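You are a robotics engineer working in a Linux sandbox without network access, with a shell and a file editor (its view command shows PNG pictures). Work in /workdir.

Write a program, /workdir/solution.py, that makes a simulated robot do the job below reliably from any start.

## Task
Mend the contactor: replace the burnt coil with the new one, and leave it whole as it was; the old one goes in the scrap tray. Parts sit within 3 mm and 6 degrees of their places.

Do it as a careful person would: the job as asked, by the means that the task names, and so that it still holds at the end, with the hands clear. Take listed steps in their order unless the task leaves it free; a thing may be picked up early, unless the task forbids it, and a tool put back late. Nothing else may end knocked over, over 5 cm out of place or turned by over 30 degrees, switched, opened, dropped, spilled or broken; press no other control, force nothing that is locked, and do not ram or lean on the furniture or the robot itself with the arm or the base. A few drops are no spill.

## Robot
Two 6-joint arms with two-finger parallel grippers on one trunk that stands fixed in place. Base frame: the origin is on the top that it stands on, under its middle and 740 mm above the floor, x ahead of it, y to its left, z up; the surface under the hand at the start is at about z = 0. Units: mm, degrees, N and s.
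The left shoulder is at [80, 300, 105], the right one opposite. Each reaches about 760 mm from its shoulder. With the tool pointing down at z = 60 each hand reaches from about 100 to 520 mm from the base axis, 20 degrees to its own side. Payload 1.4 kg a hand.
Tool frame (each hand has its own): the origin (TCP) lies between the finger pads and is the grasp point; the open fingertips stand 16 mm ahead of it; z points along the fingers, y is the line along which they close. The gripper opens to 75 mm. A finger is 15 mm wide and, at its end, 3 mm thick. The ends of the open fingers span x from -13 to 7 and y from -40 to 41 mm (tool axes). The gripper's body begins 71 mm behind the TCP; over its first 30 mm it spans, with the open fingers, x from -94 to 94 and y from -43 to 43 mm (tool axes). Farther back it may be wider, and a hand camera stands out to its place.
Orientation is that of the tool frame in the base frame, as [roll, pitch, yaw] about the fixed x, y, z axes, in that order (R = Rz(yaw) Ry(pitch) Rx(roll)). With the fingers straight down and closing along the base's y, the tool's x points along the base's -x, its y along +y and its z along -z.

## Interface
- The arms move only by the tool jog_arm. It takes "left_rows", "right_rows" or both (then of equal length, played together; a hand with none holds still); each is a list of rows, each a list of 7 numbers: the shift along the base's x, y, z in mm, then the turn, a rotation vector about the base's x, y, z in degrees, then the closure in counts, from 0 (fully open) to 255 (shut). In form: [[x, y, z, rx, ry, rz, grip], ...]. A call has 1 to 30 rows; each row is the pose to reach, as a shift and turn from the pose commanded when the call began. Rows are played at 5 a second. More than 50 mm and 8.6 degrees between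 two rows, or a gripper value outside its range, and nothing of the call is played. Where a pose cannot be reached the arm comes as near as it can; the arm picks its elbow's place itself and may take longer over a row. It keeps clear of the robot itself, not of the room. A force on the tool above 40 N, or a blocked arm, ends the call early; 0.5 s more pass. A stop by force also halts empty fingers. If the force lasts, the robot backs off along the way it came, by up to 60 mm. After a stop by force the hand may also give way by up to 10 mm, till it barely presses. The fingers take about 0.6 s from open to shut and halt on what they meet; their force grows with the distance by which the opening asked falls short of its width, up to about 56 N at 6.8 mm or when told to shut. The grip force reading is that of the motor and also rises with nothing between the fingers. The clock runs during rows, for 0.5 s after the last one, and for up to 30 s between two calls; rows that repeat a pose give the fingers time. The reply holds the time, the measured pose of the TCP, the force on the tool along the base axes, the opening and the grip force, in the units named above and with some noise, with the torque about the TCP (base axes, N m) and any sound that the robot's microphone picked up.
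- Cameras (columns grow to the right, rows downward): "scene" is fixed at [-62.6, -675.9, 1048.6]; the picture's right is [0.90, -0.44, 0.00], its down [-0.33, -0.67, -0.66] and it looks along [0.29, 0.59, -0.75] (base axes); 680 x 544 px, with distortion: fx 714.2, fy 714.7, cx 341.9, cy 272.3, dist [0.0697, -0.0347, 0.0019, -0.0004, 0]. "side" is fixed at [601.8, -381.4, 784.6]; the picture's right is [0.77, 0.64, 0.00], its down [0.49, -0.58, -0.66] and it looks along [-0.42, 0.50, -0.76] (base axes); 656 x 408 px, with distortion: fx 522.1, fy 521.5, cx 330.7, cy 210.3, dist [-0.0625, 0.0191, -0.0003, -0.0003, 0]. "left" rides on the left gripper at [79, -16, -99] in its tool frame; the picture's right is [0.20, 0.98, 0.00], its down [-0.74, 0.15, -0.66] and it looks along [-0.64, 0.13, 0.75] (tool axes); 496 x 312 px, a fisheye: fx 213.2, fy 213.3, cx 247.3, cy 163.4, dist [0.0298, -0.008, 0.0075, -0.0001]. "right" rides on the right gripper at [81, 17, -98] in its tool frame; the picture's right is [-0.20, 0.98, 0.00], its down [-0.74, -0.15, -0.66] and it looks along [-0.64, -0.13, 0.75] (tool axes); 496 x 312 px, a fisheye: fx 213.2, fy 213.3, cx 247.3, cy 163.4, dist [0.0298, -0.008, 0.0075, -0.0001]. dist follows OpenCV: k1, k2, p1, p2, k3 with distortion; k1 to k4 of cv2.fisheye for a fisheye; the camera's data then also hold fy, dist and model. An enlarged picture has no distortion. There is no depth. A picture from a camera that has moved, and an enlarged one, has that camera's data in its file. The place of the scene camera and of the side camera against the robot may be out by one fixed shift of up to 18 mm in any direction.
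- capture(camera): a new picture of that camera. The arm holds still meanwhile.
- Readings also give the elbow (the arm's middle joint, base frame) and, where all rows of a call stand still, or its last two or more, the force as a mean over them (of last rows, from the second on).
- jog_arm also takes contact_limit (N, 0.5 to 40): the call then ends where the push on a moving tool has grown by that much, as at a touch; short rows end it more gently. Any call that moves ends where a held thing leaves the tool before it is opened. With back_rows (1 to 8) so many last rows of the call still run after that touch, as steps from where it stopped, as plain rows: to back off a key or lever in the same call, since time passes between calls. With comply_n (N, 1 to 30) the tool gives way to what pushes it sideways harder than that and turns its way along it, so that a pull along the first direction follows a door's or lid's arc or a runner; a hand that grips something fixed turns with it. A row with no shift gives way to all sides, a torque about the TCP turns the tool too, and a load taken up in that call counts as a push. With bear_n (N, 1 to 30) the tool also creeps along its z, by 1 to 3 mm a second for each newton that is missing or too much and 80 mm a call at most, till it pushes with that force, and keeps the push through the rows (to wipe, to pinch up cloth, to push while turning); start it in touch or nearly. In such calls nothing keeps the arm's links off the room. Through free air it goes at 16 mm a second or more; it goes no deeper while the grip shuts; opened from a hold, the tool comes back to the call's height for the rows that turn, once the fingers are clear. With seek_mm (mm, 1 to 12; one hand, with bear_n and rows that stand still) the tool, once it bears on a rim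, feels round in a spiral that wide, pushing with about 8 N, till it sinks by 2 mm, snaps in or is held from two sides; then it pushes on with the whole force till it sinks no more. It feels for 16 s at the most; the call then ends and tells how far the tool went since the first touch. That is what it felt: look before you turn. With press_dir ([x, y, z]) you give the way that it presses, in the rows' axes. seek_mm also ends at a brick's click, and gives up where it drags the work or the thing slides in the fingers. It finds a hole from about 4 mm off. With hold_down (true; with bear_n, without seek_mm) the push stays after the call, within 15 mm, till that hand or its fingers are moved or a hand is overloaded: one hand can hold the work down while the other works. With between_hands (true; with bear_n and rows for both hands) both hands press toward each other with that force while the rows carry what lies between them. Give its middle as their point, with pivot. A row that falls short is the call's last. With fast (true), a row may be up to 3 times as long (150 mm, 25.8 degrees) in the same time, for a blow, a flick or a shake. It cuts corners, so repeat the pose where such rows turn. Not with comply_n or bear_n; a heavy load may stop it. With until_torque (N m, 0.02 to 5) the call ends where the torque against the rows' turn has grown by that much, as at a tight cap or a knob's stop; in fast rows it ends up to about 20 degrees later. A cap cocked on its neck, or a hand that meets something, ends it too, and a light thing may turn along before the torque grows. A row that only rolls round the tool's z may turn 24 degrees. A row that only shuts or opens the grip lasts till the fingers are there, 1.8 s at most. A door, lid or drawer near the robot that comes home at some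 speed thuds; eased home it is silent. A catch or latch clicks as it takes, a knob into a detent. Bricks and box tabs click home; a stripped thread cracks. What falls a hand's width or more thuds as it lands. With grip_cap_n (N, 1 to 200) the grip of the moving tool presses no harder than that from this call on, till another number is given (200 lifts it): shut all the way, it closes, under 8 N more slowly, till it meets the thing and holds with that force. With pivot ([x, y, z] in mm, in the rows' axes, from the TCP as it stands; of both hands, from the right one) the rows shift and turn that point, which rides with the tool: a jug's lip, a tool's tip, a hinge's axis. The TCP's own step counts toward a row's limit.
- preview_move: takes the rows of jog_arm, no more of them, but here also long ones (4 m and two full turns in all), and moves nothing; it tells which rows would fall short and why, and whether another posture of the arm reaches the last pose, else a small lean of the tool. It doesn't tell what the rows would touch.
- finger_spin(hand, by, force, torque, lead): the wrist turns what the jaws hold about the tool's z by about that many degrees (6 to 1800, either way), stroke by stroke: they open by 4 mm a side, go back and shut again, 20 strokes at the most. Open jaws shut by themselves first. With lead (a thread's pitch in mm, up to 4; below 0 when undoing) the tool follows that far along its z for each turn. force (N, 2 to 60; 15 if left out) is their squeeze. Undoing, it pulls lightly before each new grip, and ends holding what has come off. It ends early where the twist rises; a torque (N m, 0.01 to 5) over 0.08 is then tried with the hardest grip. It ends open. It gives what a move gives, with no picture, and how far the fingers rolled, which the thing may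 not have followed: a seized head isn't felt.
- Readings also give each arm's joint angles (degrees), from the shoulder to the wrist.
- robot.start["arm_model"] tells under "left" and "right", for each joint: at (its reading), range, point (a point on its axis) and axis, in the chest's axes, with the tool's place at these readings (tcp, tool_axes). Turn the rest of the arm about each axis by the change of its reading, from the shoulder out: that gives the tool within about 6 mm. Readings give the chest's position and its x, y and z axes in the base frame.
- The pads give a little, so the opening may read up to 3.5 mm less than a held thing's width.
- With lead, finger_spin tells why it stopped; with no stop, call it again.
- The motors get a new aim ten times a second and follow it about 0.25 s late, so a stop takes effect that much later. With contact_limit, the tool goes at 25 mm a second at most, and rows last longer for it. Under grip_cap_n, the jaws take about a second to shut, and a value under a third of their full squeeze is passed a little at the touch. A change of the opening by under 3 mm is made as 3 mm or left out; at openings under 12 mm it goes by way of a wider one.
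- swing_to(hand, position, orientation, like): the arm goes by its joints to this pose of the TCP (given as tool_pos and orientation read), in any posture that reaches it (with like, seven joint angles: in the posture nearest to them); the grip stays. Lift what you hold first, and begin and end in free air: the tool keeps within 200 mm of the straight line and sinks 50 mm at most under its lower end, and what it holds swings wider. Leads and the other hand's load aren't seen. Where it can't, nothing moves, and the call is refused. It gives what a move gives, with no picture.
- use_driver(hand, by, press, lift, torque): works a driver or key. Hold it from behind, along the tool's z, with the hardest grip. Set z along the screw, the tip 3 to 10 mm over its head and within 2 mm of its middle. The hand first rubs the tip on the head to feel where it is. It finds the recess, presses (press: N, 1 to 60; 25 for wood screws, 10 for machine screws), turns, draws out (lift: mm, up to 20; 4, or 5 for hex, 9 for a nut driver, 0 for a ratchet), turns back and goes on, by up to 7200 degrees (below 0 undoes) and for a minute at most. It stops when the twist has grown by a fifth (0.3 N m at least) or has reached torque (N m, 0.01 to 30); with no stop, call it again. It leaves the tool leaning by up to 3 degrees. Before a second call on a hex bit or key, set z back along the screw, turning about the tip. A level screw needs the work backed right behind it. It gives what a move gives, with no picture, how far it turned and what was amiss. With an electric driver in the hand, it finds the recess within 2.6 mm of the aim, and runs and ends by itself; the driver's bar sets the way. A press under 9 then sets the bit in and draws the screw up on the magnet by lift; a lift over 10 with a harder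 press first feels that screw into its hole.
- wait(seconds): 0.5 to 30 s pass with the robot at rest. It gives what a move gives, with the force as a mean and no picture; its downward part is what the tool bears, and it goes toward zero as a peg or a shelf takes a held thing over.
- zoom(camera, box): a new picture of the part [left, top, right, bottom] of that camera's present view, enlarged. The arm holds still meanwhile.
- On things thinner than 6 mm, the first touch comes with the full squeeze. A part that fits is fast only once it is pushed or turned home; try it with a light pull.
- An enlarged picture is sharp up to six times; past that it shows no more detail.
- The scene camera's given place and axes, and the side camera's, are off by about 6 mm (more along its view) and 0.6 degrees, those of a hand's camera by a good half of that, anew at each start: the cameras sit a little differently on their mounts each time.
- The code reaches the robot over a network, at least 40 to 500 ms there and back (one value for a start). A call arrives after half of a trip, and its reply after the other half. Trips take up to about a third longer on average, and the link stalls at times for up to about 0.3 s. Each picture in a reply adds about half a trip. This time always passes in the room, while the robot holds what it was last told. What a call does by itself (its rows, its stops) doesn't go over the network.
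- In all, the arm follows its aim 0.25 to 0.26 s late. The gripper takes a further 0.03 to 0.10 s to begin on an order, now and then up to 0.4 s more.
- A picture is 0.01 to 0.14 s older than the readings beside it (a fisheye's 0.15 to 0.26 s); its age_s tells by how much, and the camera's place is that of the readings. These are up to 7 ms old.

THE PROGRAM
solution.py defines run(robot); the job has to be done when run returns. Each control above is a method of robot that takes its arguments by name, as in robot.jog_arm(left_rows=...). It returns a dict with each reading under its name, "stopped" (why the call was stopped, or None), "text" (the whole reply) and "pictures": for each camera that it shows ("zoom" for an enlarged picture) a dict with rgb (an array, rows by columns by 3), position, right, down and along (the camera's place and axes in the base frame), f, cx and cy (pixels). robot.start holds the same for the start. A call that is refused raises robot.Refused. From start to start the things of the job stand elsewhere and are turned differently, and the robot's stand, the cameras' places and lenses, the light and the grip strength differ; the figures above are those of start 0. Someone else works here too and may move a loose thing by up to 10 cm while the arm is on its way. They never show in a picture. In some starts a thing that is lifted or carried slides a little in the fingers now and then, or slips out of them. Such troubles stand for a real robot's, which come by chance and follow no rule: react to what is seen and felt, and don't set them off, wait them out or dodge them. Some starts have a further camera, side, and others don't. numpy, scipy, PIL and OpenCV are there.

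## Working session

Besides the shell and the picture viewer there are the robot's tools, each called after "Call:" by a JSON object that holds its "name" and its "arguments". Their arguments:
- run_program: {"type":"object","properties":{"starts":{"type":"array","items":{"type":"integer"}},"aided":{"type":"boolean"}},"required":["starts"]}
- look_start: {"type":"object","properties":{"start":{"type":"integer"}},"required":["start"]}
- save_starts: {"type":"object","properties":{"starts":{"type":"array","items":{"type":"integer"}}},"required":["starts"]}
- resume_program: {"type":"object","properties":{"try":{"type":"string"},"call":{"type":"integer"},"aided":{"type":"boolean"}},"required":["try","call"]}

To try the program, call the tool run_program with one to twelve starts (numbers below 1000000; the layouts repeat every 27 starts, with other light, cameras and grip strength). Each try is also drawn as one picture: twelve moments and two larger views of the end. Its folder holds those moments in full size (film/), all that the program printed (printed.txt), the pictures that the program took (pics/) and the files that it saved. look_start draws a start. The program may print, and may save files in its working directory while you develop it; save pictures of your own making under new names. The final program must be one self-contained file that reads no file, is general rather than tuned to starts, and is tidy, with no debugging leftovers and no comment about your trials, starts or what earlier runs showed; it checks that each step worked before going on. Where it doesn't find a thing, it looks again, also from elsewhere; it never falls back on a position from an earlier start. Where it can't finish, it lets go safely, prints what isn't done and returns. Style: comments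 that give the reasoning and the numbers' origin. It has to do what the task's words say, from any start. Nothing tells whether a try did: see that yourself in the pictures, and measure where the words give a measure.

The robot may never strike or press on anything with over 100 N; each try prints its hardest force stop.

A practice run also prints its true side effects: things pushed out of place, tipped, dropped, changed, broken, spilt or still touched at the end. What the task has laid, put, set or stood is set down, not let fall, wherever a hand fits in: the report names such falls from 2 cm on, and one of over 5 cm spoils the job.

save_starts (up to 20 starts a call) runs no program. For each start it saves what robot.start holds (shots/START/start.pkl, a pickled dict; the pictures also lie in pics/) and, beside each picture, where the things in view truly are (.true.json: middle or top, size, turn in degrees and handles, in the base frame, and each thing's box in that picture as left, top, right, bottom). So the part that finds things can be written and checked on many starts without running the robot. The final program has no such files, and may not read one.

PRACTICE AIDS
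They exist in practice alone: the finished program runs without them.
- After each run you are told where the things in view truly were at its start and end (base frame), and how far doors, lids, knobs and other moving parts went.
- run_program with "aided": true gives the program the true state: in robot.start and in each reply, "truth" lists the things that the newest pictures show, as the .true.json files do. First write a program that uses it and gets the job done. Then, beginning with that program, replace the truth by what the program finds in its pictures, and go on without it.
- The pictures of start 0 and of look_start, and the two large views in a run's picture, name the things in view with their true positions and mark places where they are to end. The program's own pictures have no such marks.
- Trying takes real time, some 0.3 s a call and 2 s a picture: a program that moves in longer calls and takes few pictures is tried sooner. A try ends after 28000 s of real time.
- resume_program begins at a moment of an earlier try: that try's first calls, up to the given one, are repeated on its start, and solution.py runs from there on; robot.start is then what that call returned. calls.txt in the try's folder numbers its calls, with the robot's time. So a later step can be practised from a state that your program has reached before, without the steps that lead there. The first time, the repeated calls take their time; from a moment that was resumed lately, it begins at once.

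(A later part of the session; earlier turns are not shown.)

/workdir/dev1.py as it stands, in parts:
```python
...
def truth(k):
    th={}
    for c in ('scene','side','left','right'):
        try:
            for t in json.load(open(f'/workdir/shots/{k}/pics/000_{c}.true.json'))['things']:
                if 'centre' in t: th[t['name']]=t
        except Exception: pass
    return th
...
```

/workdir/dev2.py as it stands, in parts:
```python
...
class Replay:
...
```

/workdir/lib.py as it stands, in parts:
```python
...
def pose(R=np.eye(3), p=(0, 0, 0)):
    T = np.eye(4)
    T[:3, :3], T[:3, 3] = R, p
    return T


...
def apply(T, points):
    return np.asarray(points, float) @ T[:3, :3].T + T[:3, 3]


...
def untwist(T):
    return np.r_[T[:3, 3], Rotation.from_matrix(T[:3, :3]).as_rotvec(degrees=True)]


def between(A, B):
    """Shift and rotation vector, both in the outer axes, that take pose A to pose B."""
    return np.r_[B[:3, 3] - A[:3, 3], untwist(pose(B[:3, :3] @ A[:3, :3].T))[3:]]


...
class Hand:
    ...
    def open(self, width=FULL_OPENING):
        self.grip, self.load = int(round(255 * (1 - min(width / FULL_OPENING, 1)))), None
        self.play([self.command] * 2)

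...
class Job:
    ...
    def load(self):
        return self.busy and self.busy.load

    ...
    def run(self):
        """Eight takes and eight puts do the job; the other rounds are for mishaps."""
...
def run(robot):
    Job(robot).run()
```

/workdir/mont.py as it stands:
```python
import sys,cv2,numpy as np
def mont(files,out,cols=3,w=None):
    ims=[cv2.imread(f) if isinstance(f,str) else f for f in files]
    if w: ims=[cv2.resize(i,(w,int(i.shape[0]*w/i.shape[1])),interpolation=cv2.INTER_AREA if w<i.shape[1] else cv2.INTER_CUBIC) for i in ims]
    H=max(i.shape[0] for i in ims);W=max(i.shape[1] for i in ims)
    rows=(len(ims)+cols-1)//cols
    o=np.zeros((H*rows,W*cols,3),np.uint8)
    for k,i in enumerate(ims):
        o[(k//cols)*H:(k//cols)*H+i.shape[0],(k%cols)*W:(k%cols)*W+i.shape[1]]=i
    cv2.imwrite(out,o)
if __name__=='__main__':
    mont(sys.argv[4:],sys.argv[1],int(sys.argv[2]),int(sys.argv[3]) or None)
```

```bash
cd /workdir && cat src/g_planner.py; cat dev2.py rq.py sm.py
```

```text
# ----------------------------------------------------------------------------------------------
# Planning: which hand, which grasp, where to set a part down, and the way there.
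# ----------------------------------------------------------------------------------------------

FREE_AIR = 12  # mm between a hand, or its load, and anything else before it may leave its upright path
CRUISE = 48  # mm over the table in between: that clears the tray and the coils wherever they have been moved

# The upright path to a grasp: how far the hand must rise from it, empty and loaded, and how wide it can open.
Column = namedtuple("Column", "empty loaded opening")
# Where a part may go: poses, their costs, and a test of a pose's index that is too slow to make for all.
Goals = namedtuple("Goals", "place poses costs suits", defaults=[lambda k: True])


def hand_balls(side):
    """Centres and radii of balls that fill the gripper's body, the camera on its stick and the wrist."""
    return np.array([(x, y, -86, 20) for x in (-76, -48, -20, 4) for y in (-46, -15, 15, 46)]
                    + [(30, -5 * side, -92, 12), (55, -11 * side, -95, 12), (79, -16 * side, -99, 20)]
                    + [(-44, 0, z, 45) for z in (-130, -170, -210, -250)], float)


class Planner:
    def __init__(self, bench, hands):
        self.bench, self.hands = bench, hands
        self.random = np.random.default_rng(0)
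        self.whim = 0  # grows with each failure, so that the next plan is not the same again

    @property
    def spare(self):
        """A grasp is chosen with 1.5 mm and 1.5 degrees to spare, as the part never sits quite as planned."""
        return 0 if any(hand.load for hand in self.hands) else 1.5

    def room(self, points, but=None):
        """Each point's distance from the table and the things."""
        return np.minimum(self.bench.clearance(points, but), points[..., 2])

    def body_room(self, hand, q):
        """For each posture, the least distance of hand and forearm from the things and the waiting arm."""
        balls = hand_balls(hand.side)
        forearm = carried(twist(hand.error[:6]) @ hand.arm.links(q)[2], np.linspace(*hand.arm.points[2:4], 6))
        centres = np.concatenate([carried(hand.tool_at(q), balls[:, :3]), forearm], axis=1)
        waiting = np.maximum(centres[..., 0] - 170, 220 + hand.side * centres[..., 1])
        return (np.minimum(self.room(centres), waiting) - np.r_[balls[:, 3], [50] * 6]).min(1)

    def strain(self, hand, tools):
        """What these poses cost: nearness to a joint's limit, a stretched or folded elbow, a joint turned far."""
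        q = hand.joints_for(tools)
        slack, elbow = hand.slack(q), q[..., 2]
        cost = (np.maximum(10 - slack, 0) / 3 + np.maximum(80 - elbow, 0) / 7 + np.maximum(elbow - 115, 0) / 5
                + np.maximum(q[..., 0] - 55, 0) / 8 + (q[..., 5] / 60) ** 2 + ((q[..., 4] - 90) / 40) ** 2)
        cost += self.whim * self.random.random(cost.shape)
        return np.where(slack > 1.5 + self.spare, cost, np.inf)

    def column(self, hand, part, T, grasp, width):
        """The Column for this grasp of the part at T; None where it is blocked or out of reach."""
        lifts = np.arange(0, 135, 5)
        tools = np.array([raised(T @ grasp, lift) for lift in lifts])
        tools = tools[:np.cumprod(np.isfinite(self.strain(hand, tools))).sum()]
        if len(tools) < 3:
            return None
        was, part.T = part.T, T
        try:
            body = self.body_room(hand, hand.joints_for(tools))
            if body[0] < 2 + 2 * self.spare:
                return None
            shut, load = (self.room(carried(tools, points), part).min(1)
                          for points in (finger_points(round(width)), apply(inv(grasp), part.skin)))
            # 10 mm free on each side of the part, or less where something stands near.
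            for opening in (round(min(width + gap, FULL_OPENING)) for gap in (20, 13, 8)):
                wide = self.room(carried(tools, finger_points(opening)), part).min(1)
                span = np.vstack([np.linspace((0, -opening / 2, 16), (0, opening / 2, 16), 9), finger_points(opening)])
                over = part.distance(carried(tools, span)).min(1)
                tops = [np.min(rooms, axis=0) >= FREE_AIR for rooms in ((body, wide, over), (body, shut, load))]
                way = slice(0, max(top.argmax() for top in tops) + 1)
                if (all(top.any() for top in tops) and body[way].min() >= 2 + 2 * self.spare
                        and min(wide[way].min(), shut[way].min()) >= self.spare - 0.5):
                    return Column(*(lifts[top.argmax()] for top in tops), opening)
        finally:
            part.T = was
        return None

    @staticmethod
    def downward(part, T):
        """Indices of the grasps that come from above, within 55 degrees, and close about level."""
        tools = T @ part.grasps
        return np.flatnonzero((tools[:, 2, 2] < -0.57) & (np.abs(tools[:, 2, 1]) < 0.57))

    def spots(self, part):
        """Places of bare mat with room for the part and the fingers, and what each costs."""
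        bench, radius = self.bench, size((part.shape.high - part.shape.low)[:2]) / 2
        bare = CELL * cv2.distanceTransform(np.pad(bench.bare, 1).astype(np.uint8), cv2.DIST_L2, 5)[1:-1, 1:-1]
        points = CELLS[::6, ::6][(bare[::6, ::6] > radius + 12) & (CELLS[::6, ::6, 0] < 520)]
        gap = bench.clearance(points + (0, 0, 4), but=part) - radius
        offset = apply(inv(bench.base.T), points)
        # Close by, but not crowded, and not where the camera hangs while a hand is in the contactor.
        cost = (np.linalg.norm(offset, axis=1) / 60 + np.maximum(80 - gap, 0) / 12
                + 4 * ((np.abs(offset[:, 1]) < 90) & (offset[:, 0] > -220)) + np.maximum(offset[:, 0] - 30, 0) / 30)
        return points[gap > 25], cost[gap > 25]

    def goals(self, part, place, lies):
        """Goals for the part in its seat, or in one of these lies in the tray or on the table."""
        if place == "seat":
            turns = np.arange(0, 360, part.symmetry)
            # Even the round spring goes back as it was, where that is no trouble.
            return Goals(place, np.array([self.bench.seat(part) @ spin(0, 0, turn) for turn in turns]),
                         part.round * np.minimum(turns, 360 - turns) / 20)
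        if place == "tray":
            points, costs = apply(self.bench.tray.T, [(0, 0, 3), (30, 0, 3), (-30, 0, 3)]), np.array([0, 3, 3])
        else:
            points, costs = self.spots(part)
        turned = np.array([spin(0, 0, turn) @ lie for lie in lies for turn in range(0, 360, 30)])
        poses = np.tile(turned, (len(points), 1, 1))
        poses[:, :3, 3] += np.repeat(points, len(turned), axis=0)
        return Goals(place, poses, np.repeat(costs, len(turned)))

    def destination(self, hand, part, grasp, width, goals):
        """The cheapest of these goals that the hand reaches with this grasp, as (cost, pose), or None."""
        possible = np.flatnonzero(np.isfinite(goals.costs) & (goals.poses[:, 2] @ grasp[:, 2] < -0.57))
        if len(possible):
            costs = goals.costs[possible] + self.strain(hand, goals.poses[possible] @ grasp)
            for k in np.argsort(costs)[:min(np.isfinite(costs).sum(), 30)]:
                column = goals.suits(possible[k]) and self.column(hand, part, goals.poses[possible[k]], grasp, width)
                if column:
                    return costs[k] + (width + 20 - column.opening) / 4, goals.poses[possible[k]]
        return None

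    def stops(self, part, rests, onward, slanted=False):
        """Goals on the table, in these rests, from which one new grasp takes the part to the onward goals."""
        finishing = [(hand, part.grasps[k], part.widths[k]) for hand in self.hands for rest in rests
                     for k in self.random.permutation(self.downward(part, rest))[:60 // len(rests)]]
        finishing = [(hand, *grip) for hand, *grip in finishing if self.destination(hand, part, *grip, onward)]
        pairs = [(lie, rest) for rest in rests for lie in (part.toppling(rest) if slanted else [rest])]
        released, settled = (self.goals(part, "table", lies) for lies in zip(*pairs))
        strains = np.array([self.strain(hand, settled.poses @ grasp) for hand, grasp, _ in finishing]
                           + [np.full(len(settled.poses), np.inf)])

        @lru_cache(maxsize=None)
        def suits(k):
            return any(self.column(finishing[j][0], part, settled.poses[k], *finishing[j][1:])
                       for j in np.argsort(strains[:, k])[:6] if np.isfinite(strains[j, k]))
        return Goals("table", released.poses, released.costs + strains.min(0), suits)

    def stages(self, part, T, place):
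        """Where a part that lies as in T may go next, best first: to its place, or to a stop on the way."""
        upright, lie = part.rests[:1], max(part.rests, key=lambda rest: rest[2, :3] @ T[2, :3])
        final = self.goals(part, place, upright)
        yield final
        if lean(T) < 45:
            if place != "table":
                yield self.stops(part, upright, final)
                yield self.goals(part, "table", upright)
            return
        # A fallen part is stood up by quarter turns, after a stop that gives it the heading for that.
        standing = self.goals(part, "table", upright + part.toppling(upright[0]))
        yield standing
        if place == "tray":
            yield self.goals(part, place, [lie])
        if lean(T) > 135:
            standing = self.stops(part, [rest for rest in part.rests if 45 < lean(rest) < 135], standing, slanted=True)
            yield standing
        yield self.stops(part, [lie], standing)

    def taking(self, part, place):
        """The hand and grasp with which the part comes nearest to its place, as (hand, grasp, width, column)."""
        usable = self.downward(part, part.T)
        choices = sorted(((cost, hand, part.grasps[k], part.widths[k]) for hand in self.hands
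                          for k, cost in zip(usable, self.strain(hand, part.T @ part.grasps[usable]) + part.awkward[usable])
                          if np.isfinite(cost)), key=lambda choice: choice[0])

        @lru_cache(maxsize=None)
        def column(k):
            return self.column(choices[k][1], part, part.T, *choices[k][2:])
        for goals in self.stages(part, part.T, place) if any(map(column, range(len(choices)))) else ():
            found = []
            for k, (cost, hand, grasp, width) in enumerate(choices[:200]):
                end = column(k) and self.destination(hand, part, grasp, width, goals)
                if end:
                    found.append((cost + end[0] + (width + 20 - column(k).opening) / 4, k))
                if len(found) == 8:
                    break
            if found:
                k = min(found)[1]
                return *choices[k][1:], column(k)
        raise Trouble(f"no hand can get at the {part.name}")

    def leaving(self, hand, place):
        """Where the hand takes its load, as (place, pose, column)."""
        part, grasp = hand.load, inv(hand.hold)
        for goals in self.stages(part, hand.tool @ hand.hold, place):
            end = self.destination(hand, part, grasp, hand.width, goals)
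            if end:
                return goals.place, end[1], self.column(hand, part, end[1], grasp, hand.width)
        raise Trouble(f"there is no place for the {part.name}")

    def route(self, hand, goal):
        """Joint angles along a free way to these; with less room to spare only where there is no other."""
        points = finger_points(round(hand.width))[::2]
        if hand.load:
            points = np.vstack([points, apply(hand.hold, hand.load.skin)])

        def measure(q):
            tools = hand.tool_at(q)
            X = carried(tools, points)
            return tools[:, :3, 3], np.minimum(self.room(X).min(1), self.body_room(hand, q)), X[..., 2].min(1)
        ends = np.array([hand.q, goal])
        ends_at, ends_room, ends_low = measure(ends)
        for comfort in (1, 0.5, 0):
            def free(q):
                """Away from both ends the way keeps 25 mm of room, as the arm cuts corners, and its height."""
                at, room, low = measure(q)
                away = comfort * np.linalg.norm(at[:, None] - ends_at, axis=2)
                aside = comfort * np.linalg.norm((at[:, None] - ends_at)[..., :2], axis=2)
                return ((room >= np.minimum((np.minimum(ends_room, FREE_AIR) - 2 + away / 5).min(1), 10 + 15 * comfort))
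                        & (low >= np.minimum((ends_low - 3 + aside).min(1), comfort * np.clip(ends_low[1] - 3, CRUISE, 100))))
            path = self.search(hand, ends, free)
            if path is not None:
                return path
        raise Trouble("no free way")

    @staticmethod
    def search(hand, ends, free):
        """A short and low path between two postures, or None.

        Postures above and beside the direct way are the nodes of a graph. Its shortest path is checked,
        and blocked legs are struck out till one is free.
        """
        def leg(a, b):
            """1.5 degrees of a joint move the tool by about 10 mm."""
            return np.linspace(a, b, int(np.abs(b - a).max() / 1.5) + 2)[1:]
        if free(leg(*ends)).all():
            return leg(*ends)
        direct = hand.tool_at(np.linspace(*ends, 7))
        heights = np.r_[direct[:, 2, 3].min() + np.array([0, 20, 40, 60, 80, 105, 135, 170, 220]), direct[[0, -1], 2, 3] + 15]
        offsets = [(0, 0), (60, 0), (-60, 0), (0, 60), (0, -60), (-60, 100 * hand.side)]
        q = hand.joints_for(np.array([shift(x, y, z - T[2, 3]) @ T for T in direct for z in heights for x, y in offsets]))
        # At its limit the wrist stops, and the tool pitches forward instead.
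        q = np.clip(np.vstack([ends, q]), hand.arm.limits[:, 0] + 2, hand.arm.limits[:, 1] - 2)
        nodes = np.vstack([ends, q[free(q)]])
        at = hand.tool_at(nodes)[:, :3, 3]
        length = np.linalg.norm(at[:, None] - at, axis=2) + np.linalg.norm(nodes[:, None] - nodes, axis=2)
        # What is carried high falls far if it slips. Legs join neighbours only, so that most of them are free.
        cost = 10 + length * (1 + (at[:, None, 2] + at[:, 2]) / 300)
        cost[length > 60 + length[0, 1] / 4] = np.inf
        checked = set()
        for _ in range(200):
            towards_goal, way = dijkstra(cost, indices=1, return_predecessors=True)[1], [0]
            if towards_goal[0] < 0:
                break
            while way[-1] != 1:
                way.append(towards_goal[way[-1]])
            for a, b in set(zip(way, way[1:])) - checked:
                if free(leg(nodes[a], nodes[b])).all():
                    checked.add((a, b))
                else:
                    cost[a, b] = cost[b, a] = np.inf
            if checked.issuperset(zip(way, way[1:])):
                return np.vstack([leg(nodes[a], nodes[b]) for a, b in zip(way, way[1:])])
        return None


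import sys,pickle,time,os,glob;sys.path.insert(0,'/workdir')
import lib
from lib import *
from dv import draw,mont,load,plot
np.set_printoptions(precision=2,suppress=True,linewidth=220)
LIMIT=[900,1200];LOG=[None];N=[0];CALLS=[];FITS=[];T0=[0]
def log(*a):
    if LOG[0]: print(f'[{N[0]}]',*a,file=LOG[0],flush=True)
NAMES={id(getattr(lib,n)):n for n in 'BASE COVER CARRIER NEW_COIL OLD_COIL SPRING TRAY WHOLE'.split()}
def lean_reply(r):
    r=dict(r);r['pictures']={k:{a:b for a,b in p.items() if a!='rgb'} for k,p in r.get('pictures',{}).items()};return r
class Spy:
    def __init__(s,rb):
        s.rb,s.start,s.Refused=rb,rb.start,rb.Refused;LOG[0]=open('log.txt','w');s.t0=time.time()
    def __getattr__(s,name):
        f=getattr(s.rb,name)
        def g(**k):
            if N[0]>LIMIT[0] or time.time()-s.t0>LIMIT[1]: raise End()
            try: r=f(**k)
            except s.Refused as e: log('!! REFUSED',name,e,str(k)[:300]);raise
            N[0]+=1;CALLS.append((name,k,lean_reply(r)));T0[0]=r.get('time',T0[0])
            extra=[l for l in r['text'].split('\n') if 'sound' in l or 'hear' in l]
            if r['stopped'] or extra: log(f'!! {name}',r['stopped'],extra)
            return r
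        return g
    def dump(s): pickle.dump((lean_reply(s.start),CALLS),open('calls.pkl','wb'))
class End(BaseException): pass
class Replay:
    class Refused(Exception): pass
    def __init__(s,d,until=10**9,out=None):
        s.start,s.calls=pickle.load(open(d+'/calls.pkl','rb'));s.until=until;N[0]=0;LOG[0]=out;FITS.clear()
        rd=lambda f:cv2.imread(f)[:,:,::-1].copy()
        for c,p in s.start['pictures'].items(): p['rgb']=rd(f'{d}/pics/000_{c}.png')
        s.files=[f for f in sorted(glob.glob(d+'/pics/*.png'),key=lambda f:int(os.path.basename(f).split('_')[0])) if '/000_' not in f];s.rd=rd
    def __getattr__(s,name):
        def g(**k):
            if N[0]>=min(len(s.calls),s.until) or s.calls[N[0]][0]!=name: raise End()
            r=lean_reply(s.calls[N[0]][2]);N[0]+=1
            for p in r['pictures'].values(): p['rgb']=s.rd(s.files.pop(0))
            return r
        return g
KEEP=[False]
_fit=Fit.__init__
def fit(self,view,shape,guess,spread,others=(),about=np.eye(4),wide=1):
    _fit(self,view,shape,guess,spread,others,about,wide)
    n=NAMES.get(id(shape),'fingers')
    log(f'    fit {n} q={self.quality:.2f} n={self.count} f={view.f:.0f} d={untwist(inv(guess)@self.T).round(1)}')
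    if KEEP[0]: FITS.append(dict(call=N[0],name=n,view=view,shape=shape,guess=guess,T=self.T,q=self.quality,spread=spread,about=about,wide=wide,others=others))
Fit.__init__=fit
def show(f,scale=1,guess=False):
    im=draw(f['view'],[(f['shape'],f['guess' if guess else 'T'])],scale,f['others'])
    cv2.putText(im,f"{f['call']} {f['name']} {f['q']:.2f}",(4,16),0,.55,(0,0,255),2);return im
def chartpic(b,name=None):
    im=np.zeros(b.bare.shape+(3,),np.uint8);im[b.bare]=(180,120,60)
    for t in b.standing():
        m=t.distance(CELLS+(0,0,max(2,t.T[2,3]+1)))<0
        im[m]=im[m]//2+np.array((0,0,120) if t.name=='something' else (0,120,0),np.uint8)
    im=cv2.resize(im[::-1,::-1],None,fx=2,fy=2,interpolation=cv2.INTER_NEAREST)
    if name: cv2.imwrite(name,im)
    return im
def wrap(cls,name,after=None):
    f=getattr(cls,name)
    def g(self,*a,**k):
        d=' '.join(getattr(x,'name',x) if hasattr(x,'name') or isinstance(x,str) else '' for x in a)
        if not after: log(f'> {name} {d} t={T0[0]}')
        try: r=f(self,*a,**k)
        except Trouble as e:
            if not getattr(e,'seen',0): e.seen=1;log(f'!! TROUBLE in {name}: {e}')
            raise
        if after: log(after(self,r,*a,**k))
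        return r
    setattr(cls,name,g)
for n in 'take put find insert set_down press recover survey steer unload pick_out'.split(): wrap(Job,n)
def _st(h,r,goal,pace=0,free=0): return f'  straight {h.name[0]} to {goal[:3,3].round(1)} short {r.round(1)} F {h.force} w {h.width}'
wrap(Hand,'straight',_st);wrap(Hand,'nudge',lambda h,r,g,p:f'  nudge z {g[2,3]:.1f} short {between(h.tool,g).round(1)} F {h.force} fr {h.friction[:,1:3].ravel().round(1)}')
wrap(Hand,'lower',lambda h,r,most,push=0:f'  lower {most:.1f} held={r} z {(h.tool@h.hold)[2,3]:.1f} F {h.force}')
wrap(Hand,'bear',lambda h,r,f:f'  bear {f} z {h.tool[2,3]:.1f} lean {lean(h.tool@h.hold):.1f} F {h.force} M {h.reply[h.name+"_ft_torque"]}')
wrap(Hand,'feel_round',lambda h,r:f'  feel z {(h.tool@h.hold)[2,3]:.1f}')
wrap(Hand,'shut',lambda h,r,f:f'  shut w {h.width}')
wrap(Planner,'taking',lambda p,r,part,place:f'  taking {r[0].name} q={r[0].joints_for(part.T@r[1]).round()} grasp={untwist(r[1]@spin(0,180,0)).round()} w={r[2]} {tuple(map(int,r[3]))}')
wrap(Planner,'leaving',lambda p,r,h,place:f'  leaving {r[0]} {untwist(r[1]).round()} q={h.joints_for(r[1]@inv(h.hold)).round()} hold={untwist(inv(h.hold)@spin(0,180,0)).round(1)}')
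wrap(Planner,'route',lambda p,r,h,q:f'  route {h.name} n={len(r)} top={h.tool_at(r)[:,2,3].max():.0f}')
_is=Job.is_in
def is_in(self,part,place):
    r=_is(self,part,place)
    if place=='seat' and part.known and N[0]!=getattr(part,'ln',0) and not setattr(part,'ln',N[0]) and size(part.T[:2,3]-self.bench.base.T[:2,3])<20: log(f'  in seat {part.name} {r}',untwist(inv(part.like(self.bench.seat(part),part.T))@part.T).round(1))
    return r
Job.is_in=is_in
_gb=lib.gap_between
def gb(*a):
    r=_gb(*a);log(f'    gap {r[0]:.2f} {r[1]:.2f}');return r
lib.gap_between=gb
"""python3 rq.py run shape calls... : cached replay; crops round the fitted shape"""
import sys;from dev2 import *
def fits(d):
    f=d+'/fits.pkl'
    if not os.path.exists(f):
        KEEP[0]=True;rb=Replay(d);j=Job(rb)
        try: j.run()
        except End: print('ended at',N[0],'of',len(rb.calls))
        pickle.dump(FITS,open(f,'wb'))
    return pickle.load(open(f,'rb'))
def crop(f,S=480,plain=False,m=1.35):
    v=f['view'];uv=v.pixels(apply(f['T'],f['shape'].hull));c=(uv.min(0)+uv.max(0))/2;r=max(np.ptp(uv,axis=0))/2*m
    sc=S/(2*r);im=cv2.warpAffine(v.rgb[:,:,::-1],np.array([[sc,0,S/2-sc*c[0]],[0,sc,S/2-sc*c[1]]]),(S,S),flags=cv2.INTER_CUBIC)
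    if not plain:
        for u in Edges(v,f['shape'],f['T'],f['others']).uv: cv2.circle(im,tuple(np.rint((u-c)*sc+S/2).astype(int)),1,(0,255,0),-1)
    cv2.putText(im,f"{f['call']} {f['name']} {f['q']:.2f}",(4,16),0,.55,(0,0,255),2);return im
if __name__=='__main__':
    F=fits(sys.argv[1]);ims=[]
    for c in sys.argv[3:]:
        G=[f for f in F if f['call']==int(c.rstrip('p')) and f['name']==sys.argv[2]]
        if G: ims.append(crop(max(G,key=lambda f:f['q']),plain=c[-1]=='p',m=1.9 if sys.argv[2]=='SPRING' else 1.3))
    mont(ims,'v/a.png',3)
"""summary of the latest runs: python3 sm.py first [last]"""
import sys,glob,re,os
a=int(sys.argv[1]);b=int(sys.argv[2]) if len(sys.argv)>2 else 10**6
for d in sorted(glob.glob('/workdir/runs/*'),key=lambda d:int(os.path.basename(d).split('_')[0])):
    n=int(os.path.basename(d).split('_')[0])
    if not a<=n<=b or not os.path.exists(d+'/log.txt'): continue
    L=open(d+'/log.txt').read().split('\n');part='';out=[];last=None
    for l in L:
        m=re.search(r'> take (.*) t=',l)
        if m: part=m.group(1)
        if '!!' in l and 'TROUBLE' in l or 'REFUSED' in l or 'thud' in l:
            t=re.sub(r'; the commanded.*|!! (TROUBLE in )?|stopped in row \d+ \(\w+ hand\): ','',l)[:90]+f' <{part}>'
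            if t.split(']',1)[1]!=last: out.append(t)
            last=t.split(']',1)[1]
    hands=''.join(m.group(1) for l in L for m in [re.search(r'taking (\w)',l)] if m)
    print(os.path.basename(d),hands,'snap' if any('snap' in l for l in L) else '-');[print('   ',o) for o in out[:6]]
```

```bash
cd /workdir && python3 sm.py 25; grep -n "" runs/025_start9/log.txt | awk -F'[][]' '$2>=165 && $2<=235' | cut -c1-200 | head -90
```

```text
025_start8 lllrlllll snap
    [249] insert: the new coil stops short of its seat <new coil seat>
025_start1 rrrrrrrr snap
025_start9 lrrrlllllllll -
    [218] steer: the hand does not settle <new coil seat>
025_start10 llllrrlllll snap
    [221] insert: the new coil is not seen in the fingers <new coil seat>
025_start7 lllrrrrllll snap
    [207] insert: the new coil is not seen in the fingers <new coil seat>
025_start4 rrrrrr -
    [319] find: the spring was not found <spring seat>
194:[168]   nudge z 25.7 short [-1.1 -0.3 -5.8  1.1 -0.7 -0.5] F [0.7 0.3 9. ] fr [-0.5  0.2  3.   1.4]
195:[169]     fit NEW_COIL q=0.95 n=330 f=538 d=[ 0.3 -0.1 -0.6 -0.   0.  -0. ]
196:[169]     gap 1.55 6.20
197:[173]   nudge z 25.2 short [-0.7  0.2 -5.9  0.9 -0.6 -0.3] F [1.5 1.9 9.4] fr [0.7 0.5 3.  1.9]
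198:[174]     fit NEW_COIL q=0.95 n=330 f=538 d=[ 0.1  0.7 -0.   0.  -0.1 -0.2]
199:[174]     gap 1.59 5.92
200:[178]   nudge z 25.2 short [-0.5 -1.6 -5.9  1.  -0.8  0.7] F [ 1.2  3.7 11. ] fr [0.7 0.5 3.  1.9]
201:[179]     fit NEW_COIL q=0.95 n=328 f=538 d=[-0.5  0.3 -0.4 -0.  -0.1 -0.1]
202:[179]     gap 2.74 6.16
203:[183]   nudge z 24.9 short [-0.6 -0.7 -5.5 -0.6 -0.5  0.4] F [ 0.5  4.  11.5] fr [1.8 0.5 3.  2. ]
204:[184]     fit NEW_COIL q=0.95 n=322 f=536 d=[-0.   0.2  0.3  0.1  0.   0. ]
205:[184]     gap 2.00 5.13
206:[188]   nudge z 25.1 short [-0.2 -0.7 -5.4  0.1 -0.5  0.3] F [ 1.3  4.6 13.2] fr [2.6 0.5 3.  2.1]
207:[189]     fit NEW_COIL q=0.95 n=322 f=535 d=[ 0.1 -0.  -0.1 -0.1  0.  -0. ]
208:[189]     gap 1.40 5.39
209:[193]   nudge z 25.0 short [-0.3  0.2 -4.6 -0.7 -0.2  0.2] F [ 2.1  4.3 11.9] fr [3.  0.7 3.  2.3]
210:[194]     fit NEW_COIL q=0.94 n=323 f=532 d=[ 0.1  0.3  0.1  0.1 -0.2 -0. ]
211:[194]     gap 1.19 4.13
212:[198]   nudge z 25.1 short [-1.  -0.2 -5.5 -0.2 -0.8  0.4] F [ 2.   5.1 13.8] fr [2.6 0.7 3.  2.3]
213:[199]     fit NEW_COIL q=0.94 n=321 f=537 d=[-0.  -0.2 -0.1  0.1  0.1  0. ]
214:[199]     gap 1.49 5.70
215:[203]   nudge z 25.0 short [-0.8 -0.4 -7.   0.2 -1.4  0.4] F [ 2.1  4.6 13.5] fr [2.6 0.7 3.  2.3]
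216:[204]     fit NEW_COIL q=0.94 n=325 f=542 d=[-0.2  0.3 -0.5 -0.   0.2  0. ]
217:[204]     gap 1.64 7.45
218:[208]   nudge z 24.6 short [-1.  -0.6 -7.   1.2 -1.   0.3] F [ 0.2  5.4 15.6] fr [2.6 0.7 3.  2.5]
219:[209]     fit NEW_COIL q=0.95 n=330 f=543 d=[ 0.1 -0.  -0.2  0.1  0.  -0. ]
220:[209]     gap 1.21 6.91
221:[213]   nudge z 24.5 short [-0.9  0.1 -6.8  0.9 -0.8  0. ] F [ 2.6  5.  13.7] fr [2.6 0.7 3.  2.8]
222:[214]     fit NEW_COIL q=0.95 n=330 f=542 d=[ 0.2 -0.3  0.3 -0.  -0.  -0. ]
223:[214]     gap 0.91 6.21
224:[218]   nudge z 24.7 short [-0.4 -0.2 -7.   1.2 -1.   0.3] F [ 2.2  4.2 14.4] fr [2.6 0.7 3.  2.8]
225:[218] !! TROUBLE in steer: the hand does not settle
226:[218] > recover  t=403.5
227:[220]   straight l to [208.  233.3  57.4] short [-1.8 -0.5  1.5 -0.1  0.2  0. ] F [ 1.   1.1 -0.5] w 57.5
228:[220] > take new coil seat t=406.7
229:[220]   taking left q=[ -4.  24. 126.  68.  68.  25.] grasp=[ -0.  -1.  27.  35.  35. -85.] w=38 (30, 15, 58)
230:[220]   route left n=2 top=55
231:[223]     fit NEW_COIL q=0.95 n=307 f=630 d=[-0.5 -0.4  2.6  0.2 -0.3  0.3]
232:[223]     gap 1.13 -0.95
233:[224]   straight l to [207.9 233.   55.7] short [-1.6 -0.9  0.5 -0.1  0.2 -0.1] F [0.  0.1 0. ] w 57.5
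234:[225]   straight l to [207.9 233.   27.7] short [-0.1 -0.2 -2.1 -0.1  0.2  0.2] F [-0.2 -0.9  1.7] w 57.5
235:[225] > steer left new coil    t=418.5
236:[226]     fit NEW_COIL q=0.95 n=323 f=530 d=[ 0.6 -0.7 -0.8 -0.3  0.4  0.2]
237:[226]     gap 0.94 4.80
238:[230]   nudge z 25.1 short [-0.6  1.1 -3.1  0.2  0.5 -0.5] F [-2.   0.5  5.2] fr [-0.6 -0.1  3.   0.9]
239:[231]     fit NEW_COIL q=0.94 n=323 f=527 d=[-0.1  0.3 -0.3 -0.  -0.2 -0.2]
240:[231]     gap 2.16 3.14
241:[235]   nudge z 24.8 short [-0.4  0.2 -3.9  0.5  0.2 -0.1] F [ 1.7 -0.2  6.6] fr [-0.6 -0.1  3.   0.9]
```

```bash
cd /workdir && awk -F'[][]' '$2>=150 && $2<=169' runs/025_start9/log.txt | cut -c1-200; ls runs/025_start9 runs/025_start9/film; cat runs/025_start9/printed.txt | tail -20; sed -n 160,170p runs/025_start9/calls.txt
```

```text
[151]   straight r to [ 317.9 -253.3   65.6] short [-1.9 -0.8 -0.8 -0.   0.3 -0.1] F [ 1.5 -0.5  0.4] w 65.3
[152]     fit OLD_COIL q=0.68 n=606 f=642 d=[-0.2 -0.5 -0.6  0.6 -2.1  0.2]
[152] > take new coil seat t=297.3
[152]   taking left q=[ -3.  21. 126.  68.  67.  27.] grasp=[ -0.  -1.  27.  35.  35. -85.] w=38 (30, 15, 58)
[152]   route right n=55 top=170
[153]   route left n=48 top=160
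[156]     fit NEW_COIL q=0.95 n=313 f=633 d=[ 5.1 -1.9 -3.   0.9 -0.6 -0.5]
[156]     gap 2.63 0.15
[157]   straight l to [207.2 233.1  56.9] short [-1.6  1.1 -0.5  0.4  0.5 -0.2] F [ 0.  -0.5 -0.5] w 57.5
[158]   straight l to [207.2 233.1  28.9] short [ 0.1  0.8 -0.6  0.1  0.2 -0.1] F [-0.4  0.1  0.3] w 57.5
[158] > steer left new coil    t=320.1
[159]     fit NEW_COIL q=0.94 n=321 f=525 d=[ 1.1  0.3 -0.7  0.6 -0.5  0.2]
[159]     gap 1.44 3.13
[163]   nudge z 26.4 short [-0.4  0.6 -4.2  0.8 -0.3  0.3] F [-0.9 -0.2  4.5] fr [-1.2 -0.5  3.   0.6]
[164]     fit NEW_COIL q=0.95 n=322 f=531 d=[-0.  -0.2 -1.   0.2  0.2  0. ]
[164]     gap 1.01 5.14
[168]   nudge z 25.7 short [-1.1 -0.3 -5.8  1.1 -0.7 -0.5] F [0.7 0.3 9. ] fr [-0.5  0.2  3.   1.4]
[169]     fit NEW_COIL q=0.95 n=330 f=538 d=[ 0.3 -0.1 -0.6 -0.   0.  -0. ]
[169]     gap 1.55 6.20
runs/025_start9:
calls.pkl
calls.txt
film
film.png
log.txt
pics
printed.txt
solution.py

runs/025_start9/film:
00_0s.png
01_41s.png
02_86s.png
03_141s.png
04_203s.png
05_286s.png
06_407s.png
07_560s.png
08_729s.png
09_901s.png
10_1053s.png
11_1194s.png
Giving up (the hand does not settle). Not done: new coil into its seat, spring into its seat, carrier into its seat, cover into its seat.
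160 321.9 s jog_arm
161 323.5 s jog_arm
162 324.9 s jog_arm
163 326.5 s jog_arm
164 326.5 s zoom
165 328.2 s jog_arm
166 330.0 s jog_arm
167 332.0 s jog_arm
168 333.6 s jog_arm
169 333.6 s zoom
170 335.6 s jog_arm
```

```bash
cd /workdir && python3 -c "
import cv2,glob
a=cv2.imread('runs/025_start9/film/06_407s.png');b=cv2.imread('runs/025_start9/film/07_560s.png');print(a.shape)
import numpy as np
cv2.imwrite('v/a.png',np.hstack([a,b]))
"; ls runs/025_start9/pics | sed -n 40,60p
```

```text
(400, 640, 3)
041_right.png
046_zoom.json
046_zoom.png
047_zoom.json
047_zoom.png
052_zoom.json
052_zoom.png
053_zoom.json
053_zoom.png
054_zoom.json
054_zoom.png
059_zoom.json
059_zoom.png
060_zoom.json
060_zoom.png
061_zoom.json
061_zoom.png
065_zoom.json
065_zoom.png
069_zoom.json
069_zoom.png
```

View /workdir/v/a.png

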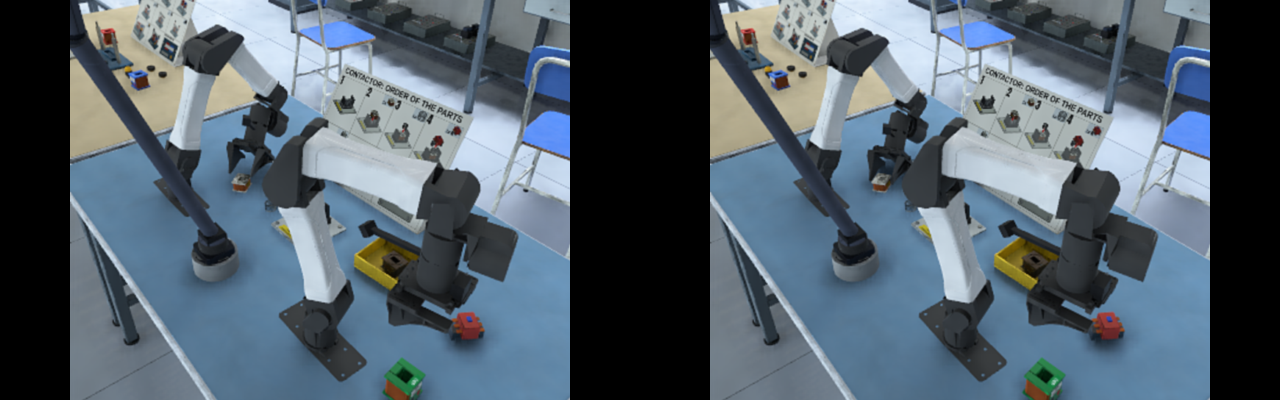

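```bash
cd /workdir && python3 -c "
from dv import mont
import cv2
mont([cv2.imread(f'runs/025_start9/pics/{c}_zoom.png') for c in (156,159,214)],'v/a.png',3)
"; python3 - <<'E'
import pickle
s,c=pickle.load(open('/workdir/runs/025_start9/calls.pkl','rb'))
for k in (157,162,212): print(c[k][2]['text'][:900]);print()
E
```

```text
time: 320.1
left_tool_pos: [200.6, 229.5, 21.3]
left_orientation: [-179.1, -41.9, -143.6]
left_contact_force: [-0.4, 0.1, 0.3]
left_ft_torque: [-0.03, 0.01, 0.01]
left_grip_width: 57.5
left_grip_force: 0.0
left_joint angles: [-3.8, 21.8, 0.0, 126.0, 68.9, 68.1, 25.6]
left_elbow: [178.0, 308.0, 350.1]
right_tool_pos: [120.9, -439.9, 165.4]
right_orientation: [179.8, -0.2, 109.8]
right_contact_force: [0.9, 0.0, -0.6]
right_ft_torque: [-0.01, 0.0, -0.01]
right_grip_width: 65.3
right_grip_force: 0.0
right_joint angles: [-67.5, -15.5, 0.0, 108.7, 87.0, 89.8, 2.7]
right_elbow: [41.1, -252.9, 359.0]
left joints allow a turn about the tool's z of: [150.0, -90.0]
chest position: [0.0, -0.2, 104.9]
chest axes: [[1.0, 0.0, 0.0], [0.0, 1.0, 0.0], [0.0, 0.0, 1.0]]

time: 326.5
left_tool_pos: [200.4, 230.4, 22.1]
left_orientation: [-179.5, -43.2, -143.5]
left_contact_force: [-0.9, -0.2, 4.5]
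left_ft_torque: [0.1, -0.5, 0.0]
left_grip_width: 57.5
left_grip_force: 0.1
left_joint angles: [-4.1, 23.0, 0.0, 125.2, 70.0, 68.0, 24.9]
left_elbow: [182.9, 308.9, 347.9]
right_tool_pos: [120.9, -439.9, 165.5]
right_orientation: [179.8, -0.2, 109.8]
right_contact_force: [-0.1, -0.4, 0.4]
right_ft_torque: [0.02, 0.02, 0.0]
right_grip_width: 65.3
right_grip_force: 0.1
right_joint angles: [-67.5, -15.5, 0.0, 108.7, 87.0, 89.8, 2.7]
right_elbow: [41.1, -252.9, 359.0]
left joints allow a turn about the tool's z of: [150.0, -90.0]
chest position: [0.0, -0.2, 104.9]
chest axes: [[1.0, 0.0, 0.0], [0.0, 1.0, 0.0], [0.0, 0.0, 1.0]]

time: 396.4
left_tool_pos: [199.9, 230.2, 22.0]
left_orientation: [-179.5, -44.0, -143.6]
left_contact_force: [2.6, 5.0, 13.7]
left_ft_torque: [0.51, -1.69, 0.55]
left_grip_width: 57.3
left_grip_force: 0.1
left_joint angles: [-4.2, 23.7, 0.0, 125.0, 70.3, 67.8, 24.5]
left_elbow: [186.0, 309.0, 347.1]
right_tool_pos: [120.8, -440.4, 166.2]
right_orientation: [179.8, 0.1, 109.8]
right_contact_force: [-0.5, 0.2, 0.3]
right_ft_torque: [0.02, -0.03, -0.01]
right_grip_width: 65.3
right_grip_force: 0.1
right_joint angles: [-67.5, -15.6, 0.0, 108.6, 87.0, 89.8, 2.7]
right_elbow: [40.0, -253.1, 359.1]
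left joints allow a turn about the tool's z of: [150.0, -90.0]
chest position: [0.0, -0.2, 104.9]
chest axes: [[1.0, 0.0, 0.0002], [0.0, 1.0, 0.0001], [-0.0002, -0.0001, 1.0]]
[ WARN:0@0.317] global loadsave.cpp:275 findDecoder imread_('runs/025_start9/pics/156_zoom.png'): can't open/read file: check file path/integrity
[ WARN:0@0.317] global loadsave.cpp:275 findDecoder imread_('runs/025_start9/pics/159_zoom.png'): can't open/read file: check file path/integrity
Traceback (most recent call last):
  File "<string>", line 4, in <module>
    mont([cv2.imread(f'runs/025_start9/pics/{c}_zoom.png') for c in (156,159,214)],'v/a.png',3)
    ~~~~^^^^^^^^^^^^^^^^^^^^^^^^^^^^^^^^^^^^^^^^^^^^^^^^^^^^^^^^^^^^^^^^^^^^^^^^^^^^^^^^^^^^^^^
  File "/workdir/mont.py", line 5, in mont
    H=max(i.shape[0] for i in ims);W=max(i.shape[1] for i in ims)
  File "/workdir/mont.py", line 5, in <genexpr>
    H=max(i.shape[0] for i in ims);W=max(i.shape[1] for i in ims)
          ^^^^^^^
AttributeError: 'NoneType' object has no attribute 'shape'
```

View /workdir/v/a.png

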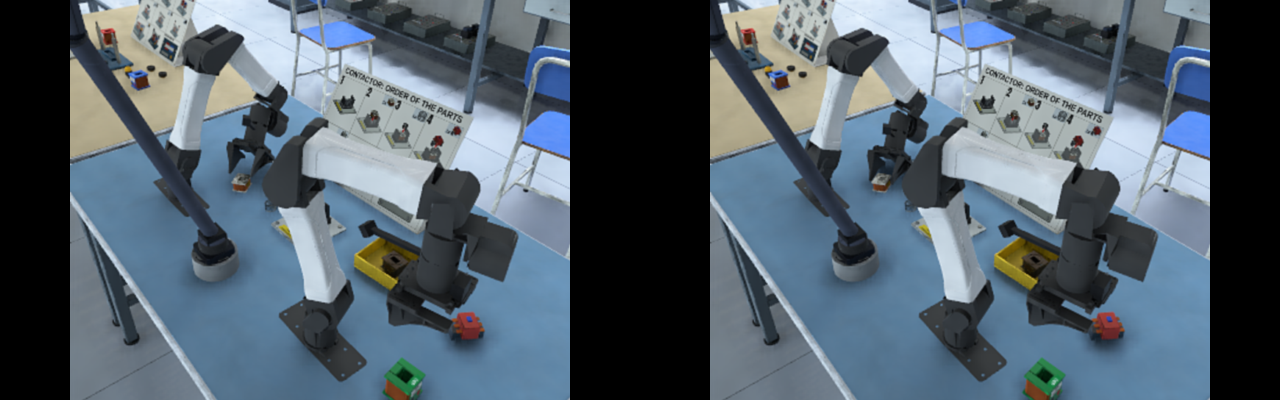

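```bash
cd /workdir && python3 - <<'E'
from dev2 import *
import dev1
t=dev1.truth(9)
print(t if not isinstance(t,dict) else {k:v for k,v in t.items()})
E
ls runs/025_start9/pics | awk -F_ '$1>=150 && $1<=175'
```

```text
{'new coil': {'name': 'new coil', 'centre': [206.0, 229.0, 16.0], 'size': [46.0, 38.0, 31.0], 'yaw': 37.0, 'tilt': 0, 'foot_top_z': [0.0, 31.0]}, 'contactor cover': {'name': 'contactor cover', 'centre': [250.0, -20.0, 69.0], 'size': [56.0, 84.0, 89.0], 'yaw': -90.0, 'tilt': 0, 'foot_top_z': [24.0, 113.0], 'box': [447, -29, 457, -17]}, 'scrap tray': {'name': 'scrap tray', 'centre': [304.0, -253.0, 18.0], 'size': [140.0, 110.0, 35.0], 'yaw': -83.0, 'tilt': 0, 'foot_top_z': [0.0, 35.0], 'box': [142, -83, 376, 88]}, 'leaflet': {'name': 'leaflet', 'centre': [516.0, 13.0, 133.0], 'size': [420.0, 193.0, 265.0], 'yaw': -87.0, 'tilt': 0, 'foot_top_z': [0.0, 265.0], 'box': [299, 26, 490, 404]}, 'green coil': {'name': 'green coil', 'centre': [100.0, -480.0, 25.0], 'size': [50.0, 50.0, 50.0], 'yaw': 9.0, 'tilt': 0, 'foot_top_z': [0.0, 50.0]}}
157_zoom.json
157_zoom.png
160_zoom.json
160_zoom.png
163_zoom.json
163_zoom.png
167_zoom.json
167_zoom.png
171_zoom.json
171_zoom.png
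174_zoom.json
174_zoom.png
```

```bash
cd /workdir && python3 - <<'E'
from dev2 import *
import pickle
s,c=pickle.load(open('/workdir/runs/025_start9/calls.pkl','rb'))
for k in (162,167,172,177,182,187,192,197,202,207,212,217):
    r=c[k][2];T=pose(Rotation.from_euler('xyz',r['left_orientation'],degrees=True).as_matrix(),r['left_tool_pos'])
    F=np.array(r['left_contact_force']);M=np.array(r['left_ft_torque'])
    p=np.cross(F,M)/F.dot(F)*1000
    # line p + t F ; hit z=-7 (table in reading frame)
    t=(-7-T[2,3]-p[2])/F[2];X=T[:3,3]+p+t*F
    print(k,F,M,X.round(),apply(inv(T),X).round())
a=cv2.imread('runs/025_start9/film/06_407s.png')
cv2.imwrite('v/a.png',cv2.resize(a[60:240,180:360],None,fx=4,fy=4,interpolation=cv2.INTER_CUBIC))
E
```

```text
162 [-0.9 -0.2  4.5] [ 0.1 -0.5  0. ] [317. 254.  -7.] [-99. -51. -52.]
167 [0.7 0.3 9. ] [ 0.36 -0.93  0.09] [302. 270.  -7.] [-95. -31. -50.]
172 [1.5 1.9 9.4] [ 0.31 -1.13  0.24] [317. 257.  -7.] [-99. -50. -54.]
177 [ 1.2  3.7 11. ] [ 0.29 -1.21  0.27] [304. 250.  -7.] [-88. -47. -44.]
182 [ 0.5  4.  11.5] [ 0.35 -1.36  0.41] [316. 252.  -7.] [-96. -52. -51.]
187 [ 1.3  4.6 13.2] [ 0.42 -1.37  0.41] [300. 253.  -7.] [-88. -42. -44.]
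192 [ 2.1  4.3 11.9] [ 0.4  -1.51  0.46] [322. 254.  -7.] [-101.  -54.  -55.]
197 [ 2.   5.1 13.8] [ 0.4  -1.51  0.5 ] [306. 249.  -7.] [-89. -48. -45.]
202 [ 2.1  4.6 13.5] [ 0.39 -1.42  0.43] [301. 250.  -7.] [-87. -45. -43.]
207 [ 0.2  5.4 15.6] [ 0.56 -1.8   0.6 ] [315. 257.  -7.] [-98. -47. -54.]
212 [ 2.6  5.  13.7] [ 0.51 -1.69  0.55] [318. 256.  -7.] [-100.  -50.  -56.]
217 [ 2.2  4.2 14.4] [ 0.48 -1.57  0.57] [307. 254.  -7.] [-93. -45. -49.]
```

View /workdir/v/a.png

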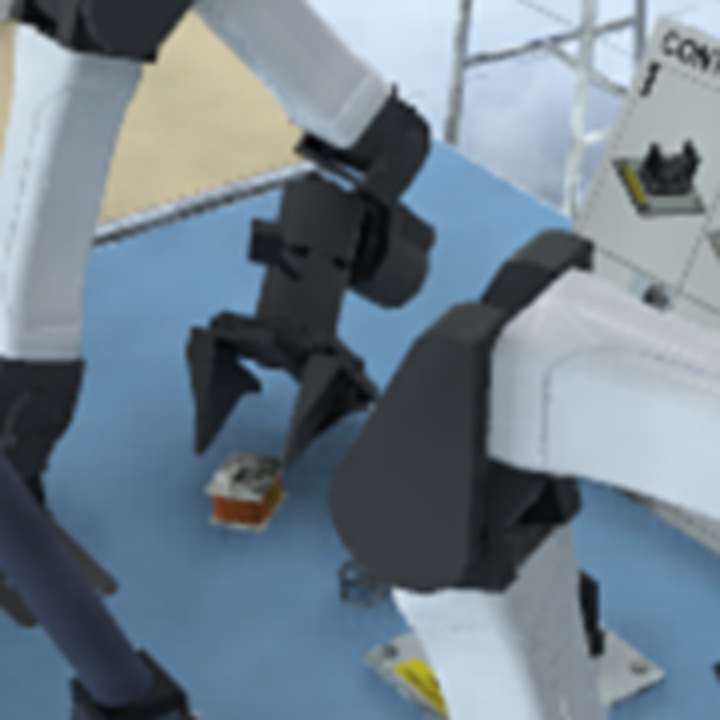

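```bash
cd /workdir && python3 - <<'E'
from dev2 import *
for until in (168,200,214):
    rb=Replay('runs/025_start9',until);j=Job(rb)
    try: j.run()
    except End: pass
    h=j.hands[0]
    r=[c[2] for c in rb.calls[:until] if c[0]=='jog_arm'][-1]
    F=np.array(r['left_contact_force']);M=np.array(r['left_ft_torque']);T=h.tool
    p=np.cross(F,M)/F.dot(F)*1000
    t=(-T[2,3]-p[2])/F[2];X=T[:3,3]+p+t*F
    print(until,untwist(T).round(1),apply(inv(T),X).round(), 'tool z row',T[2].round(2), 'corner z',apply(T,[(-94,-43,-71),(-94,43,-71),(-94,-43,-66),(-94,-43,-55)])[:,2].round(1),between(h.read,T).round(1))
E
```

```text
168 [ 208.4  233.7   31.4   44.  -126.3   19.6] [-93. -33. -55.] tool z row [ 0.74 -0.   -0.67 31.43] corner z [ 9.8  9.6  6.4 -1. ] [ 7.3  2.2  8.9 -2.   3.2  0.9]
200 [ 207.6  233.3   31.    43.  -126.5   18.1] [-91. -52. -55.] tool z row [ 0.74  0.01 -0.67 31.01] corner z [ 9.  10.1  5.7 -1.8] [ 7.5  2.4  9.1 -1.9  3.2  0.9]
214 [ 208.   233.2   30.9   43.2 -126.4   19.1] [-96. -52. -60.] tool z row [ 0.74  0.   -0.67 30.91] corner z [ 9.   9.1  5.6 -1.8] [ 7.6  2.3  9.2 -2.   3.2  0.9]
```

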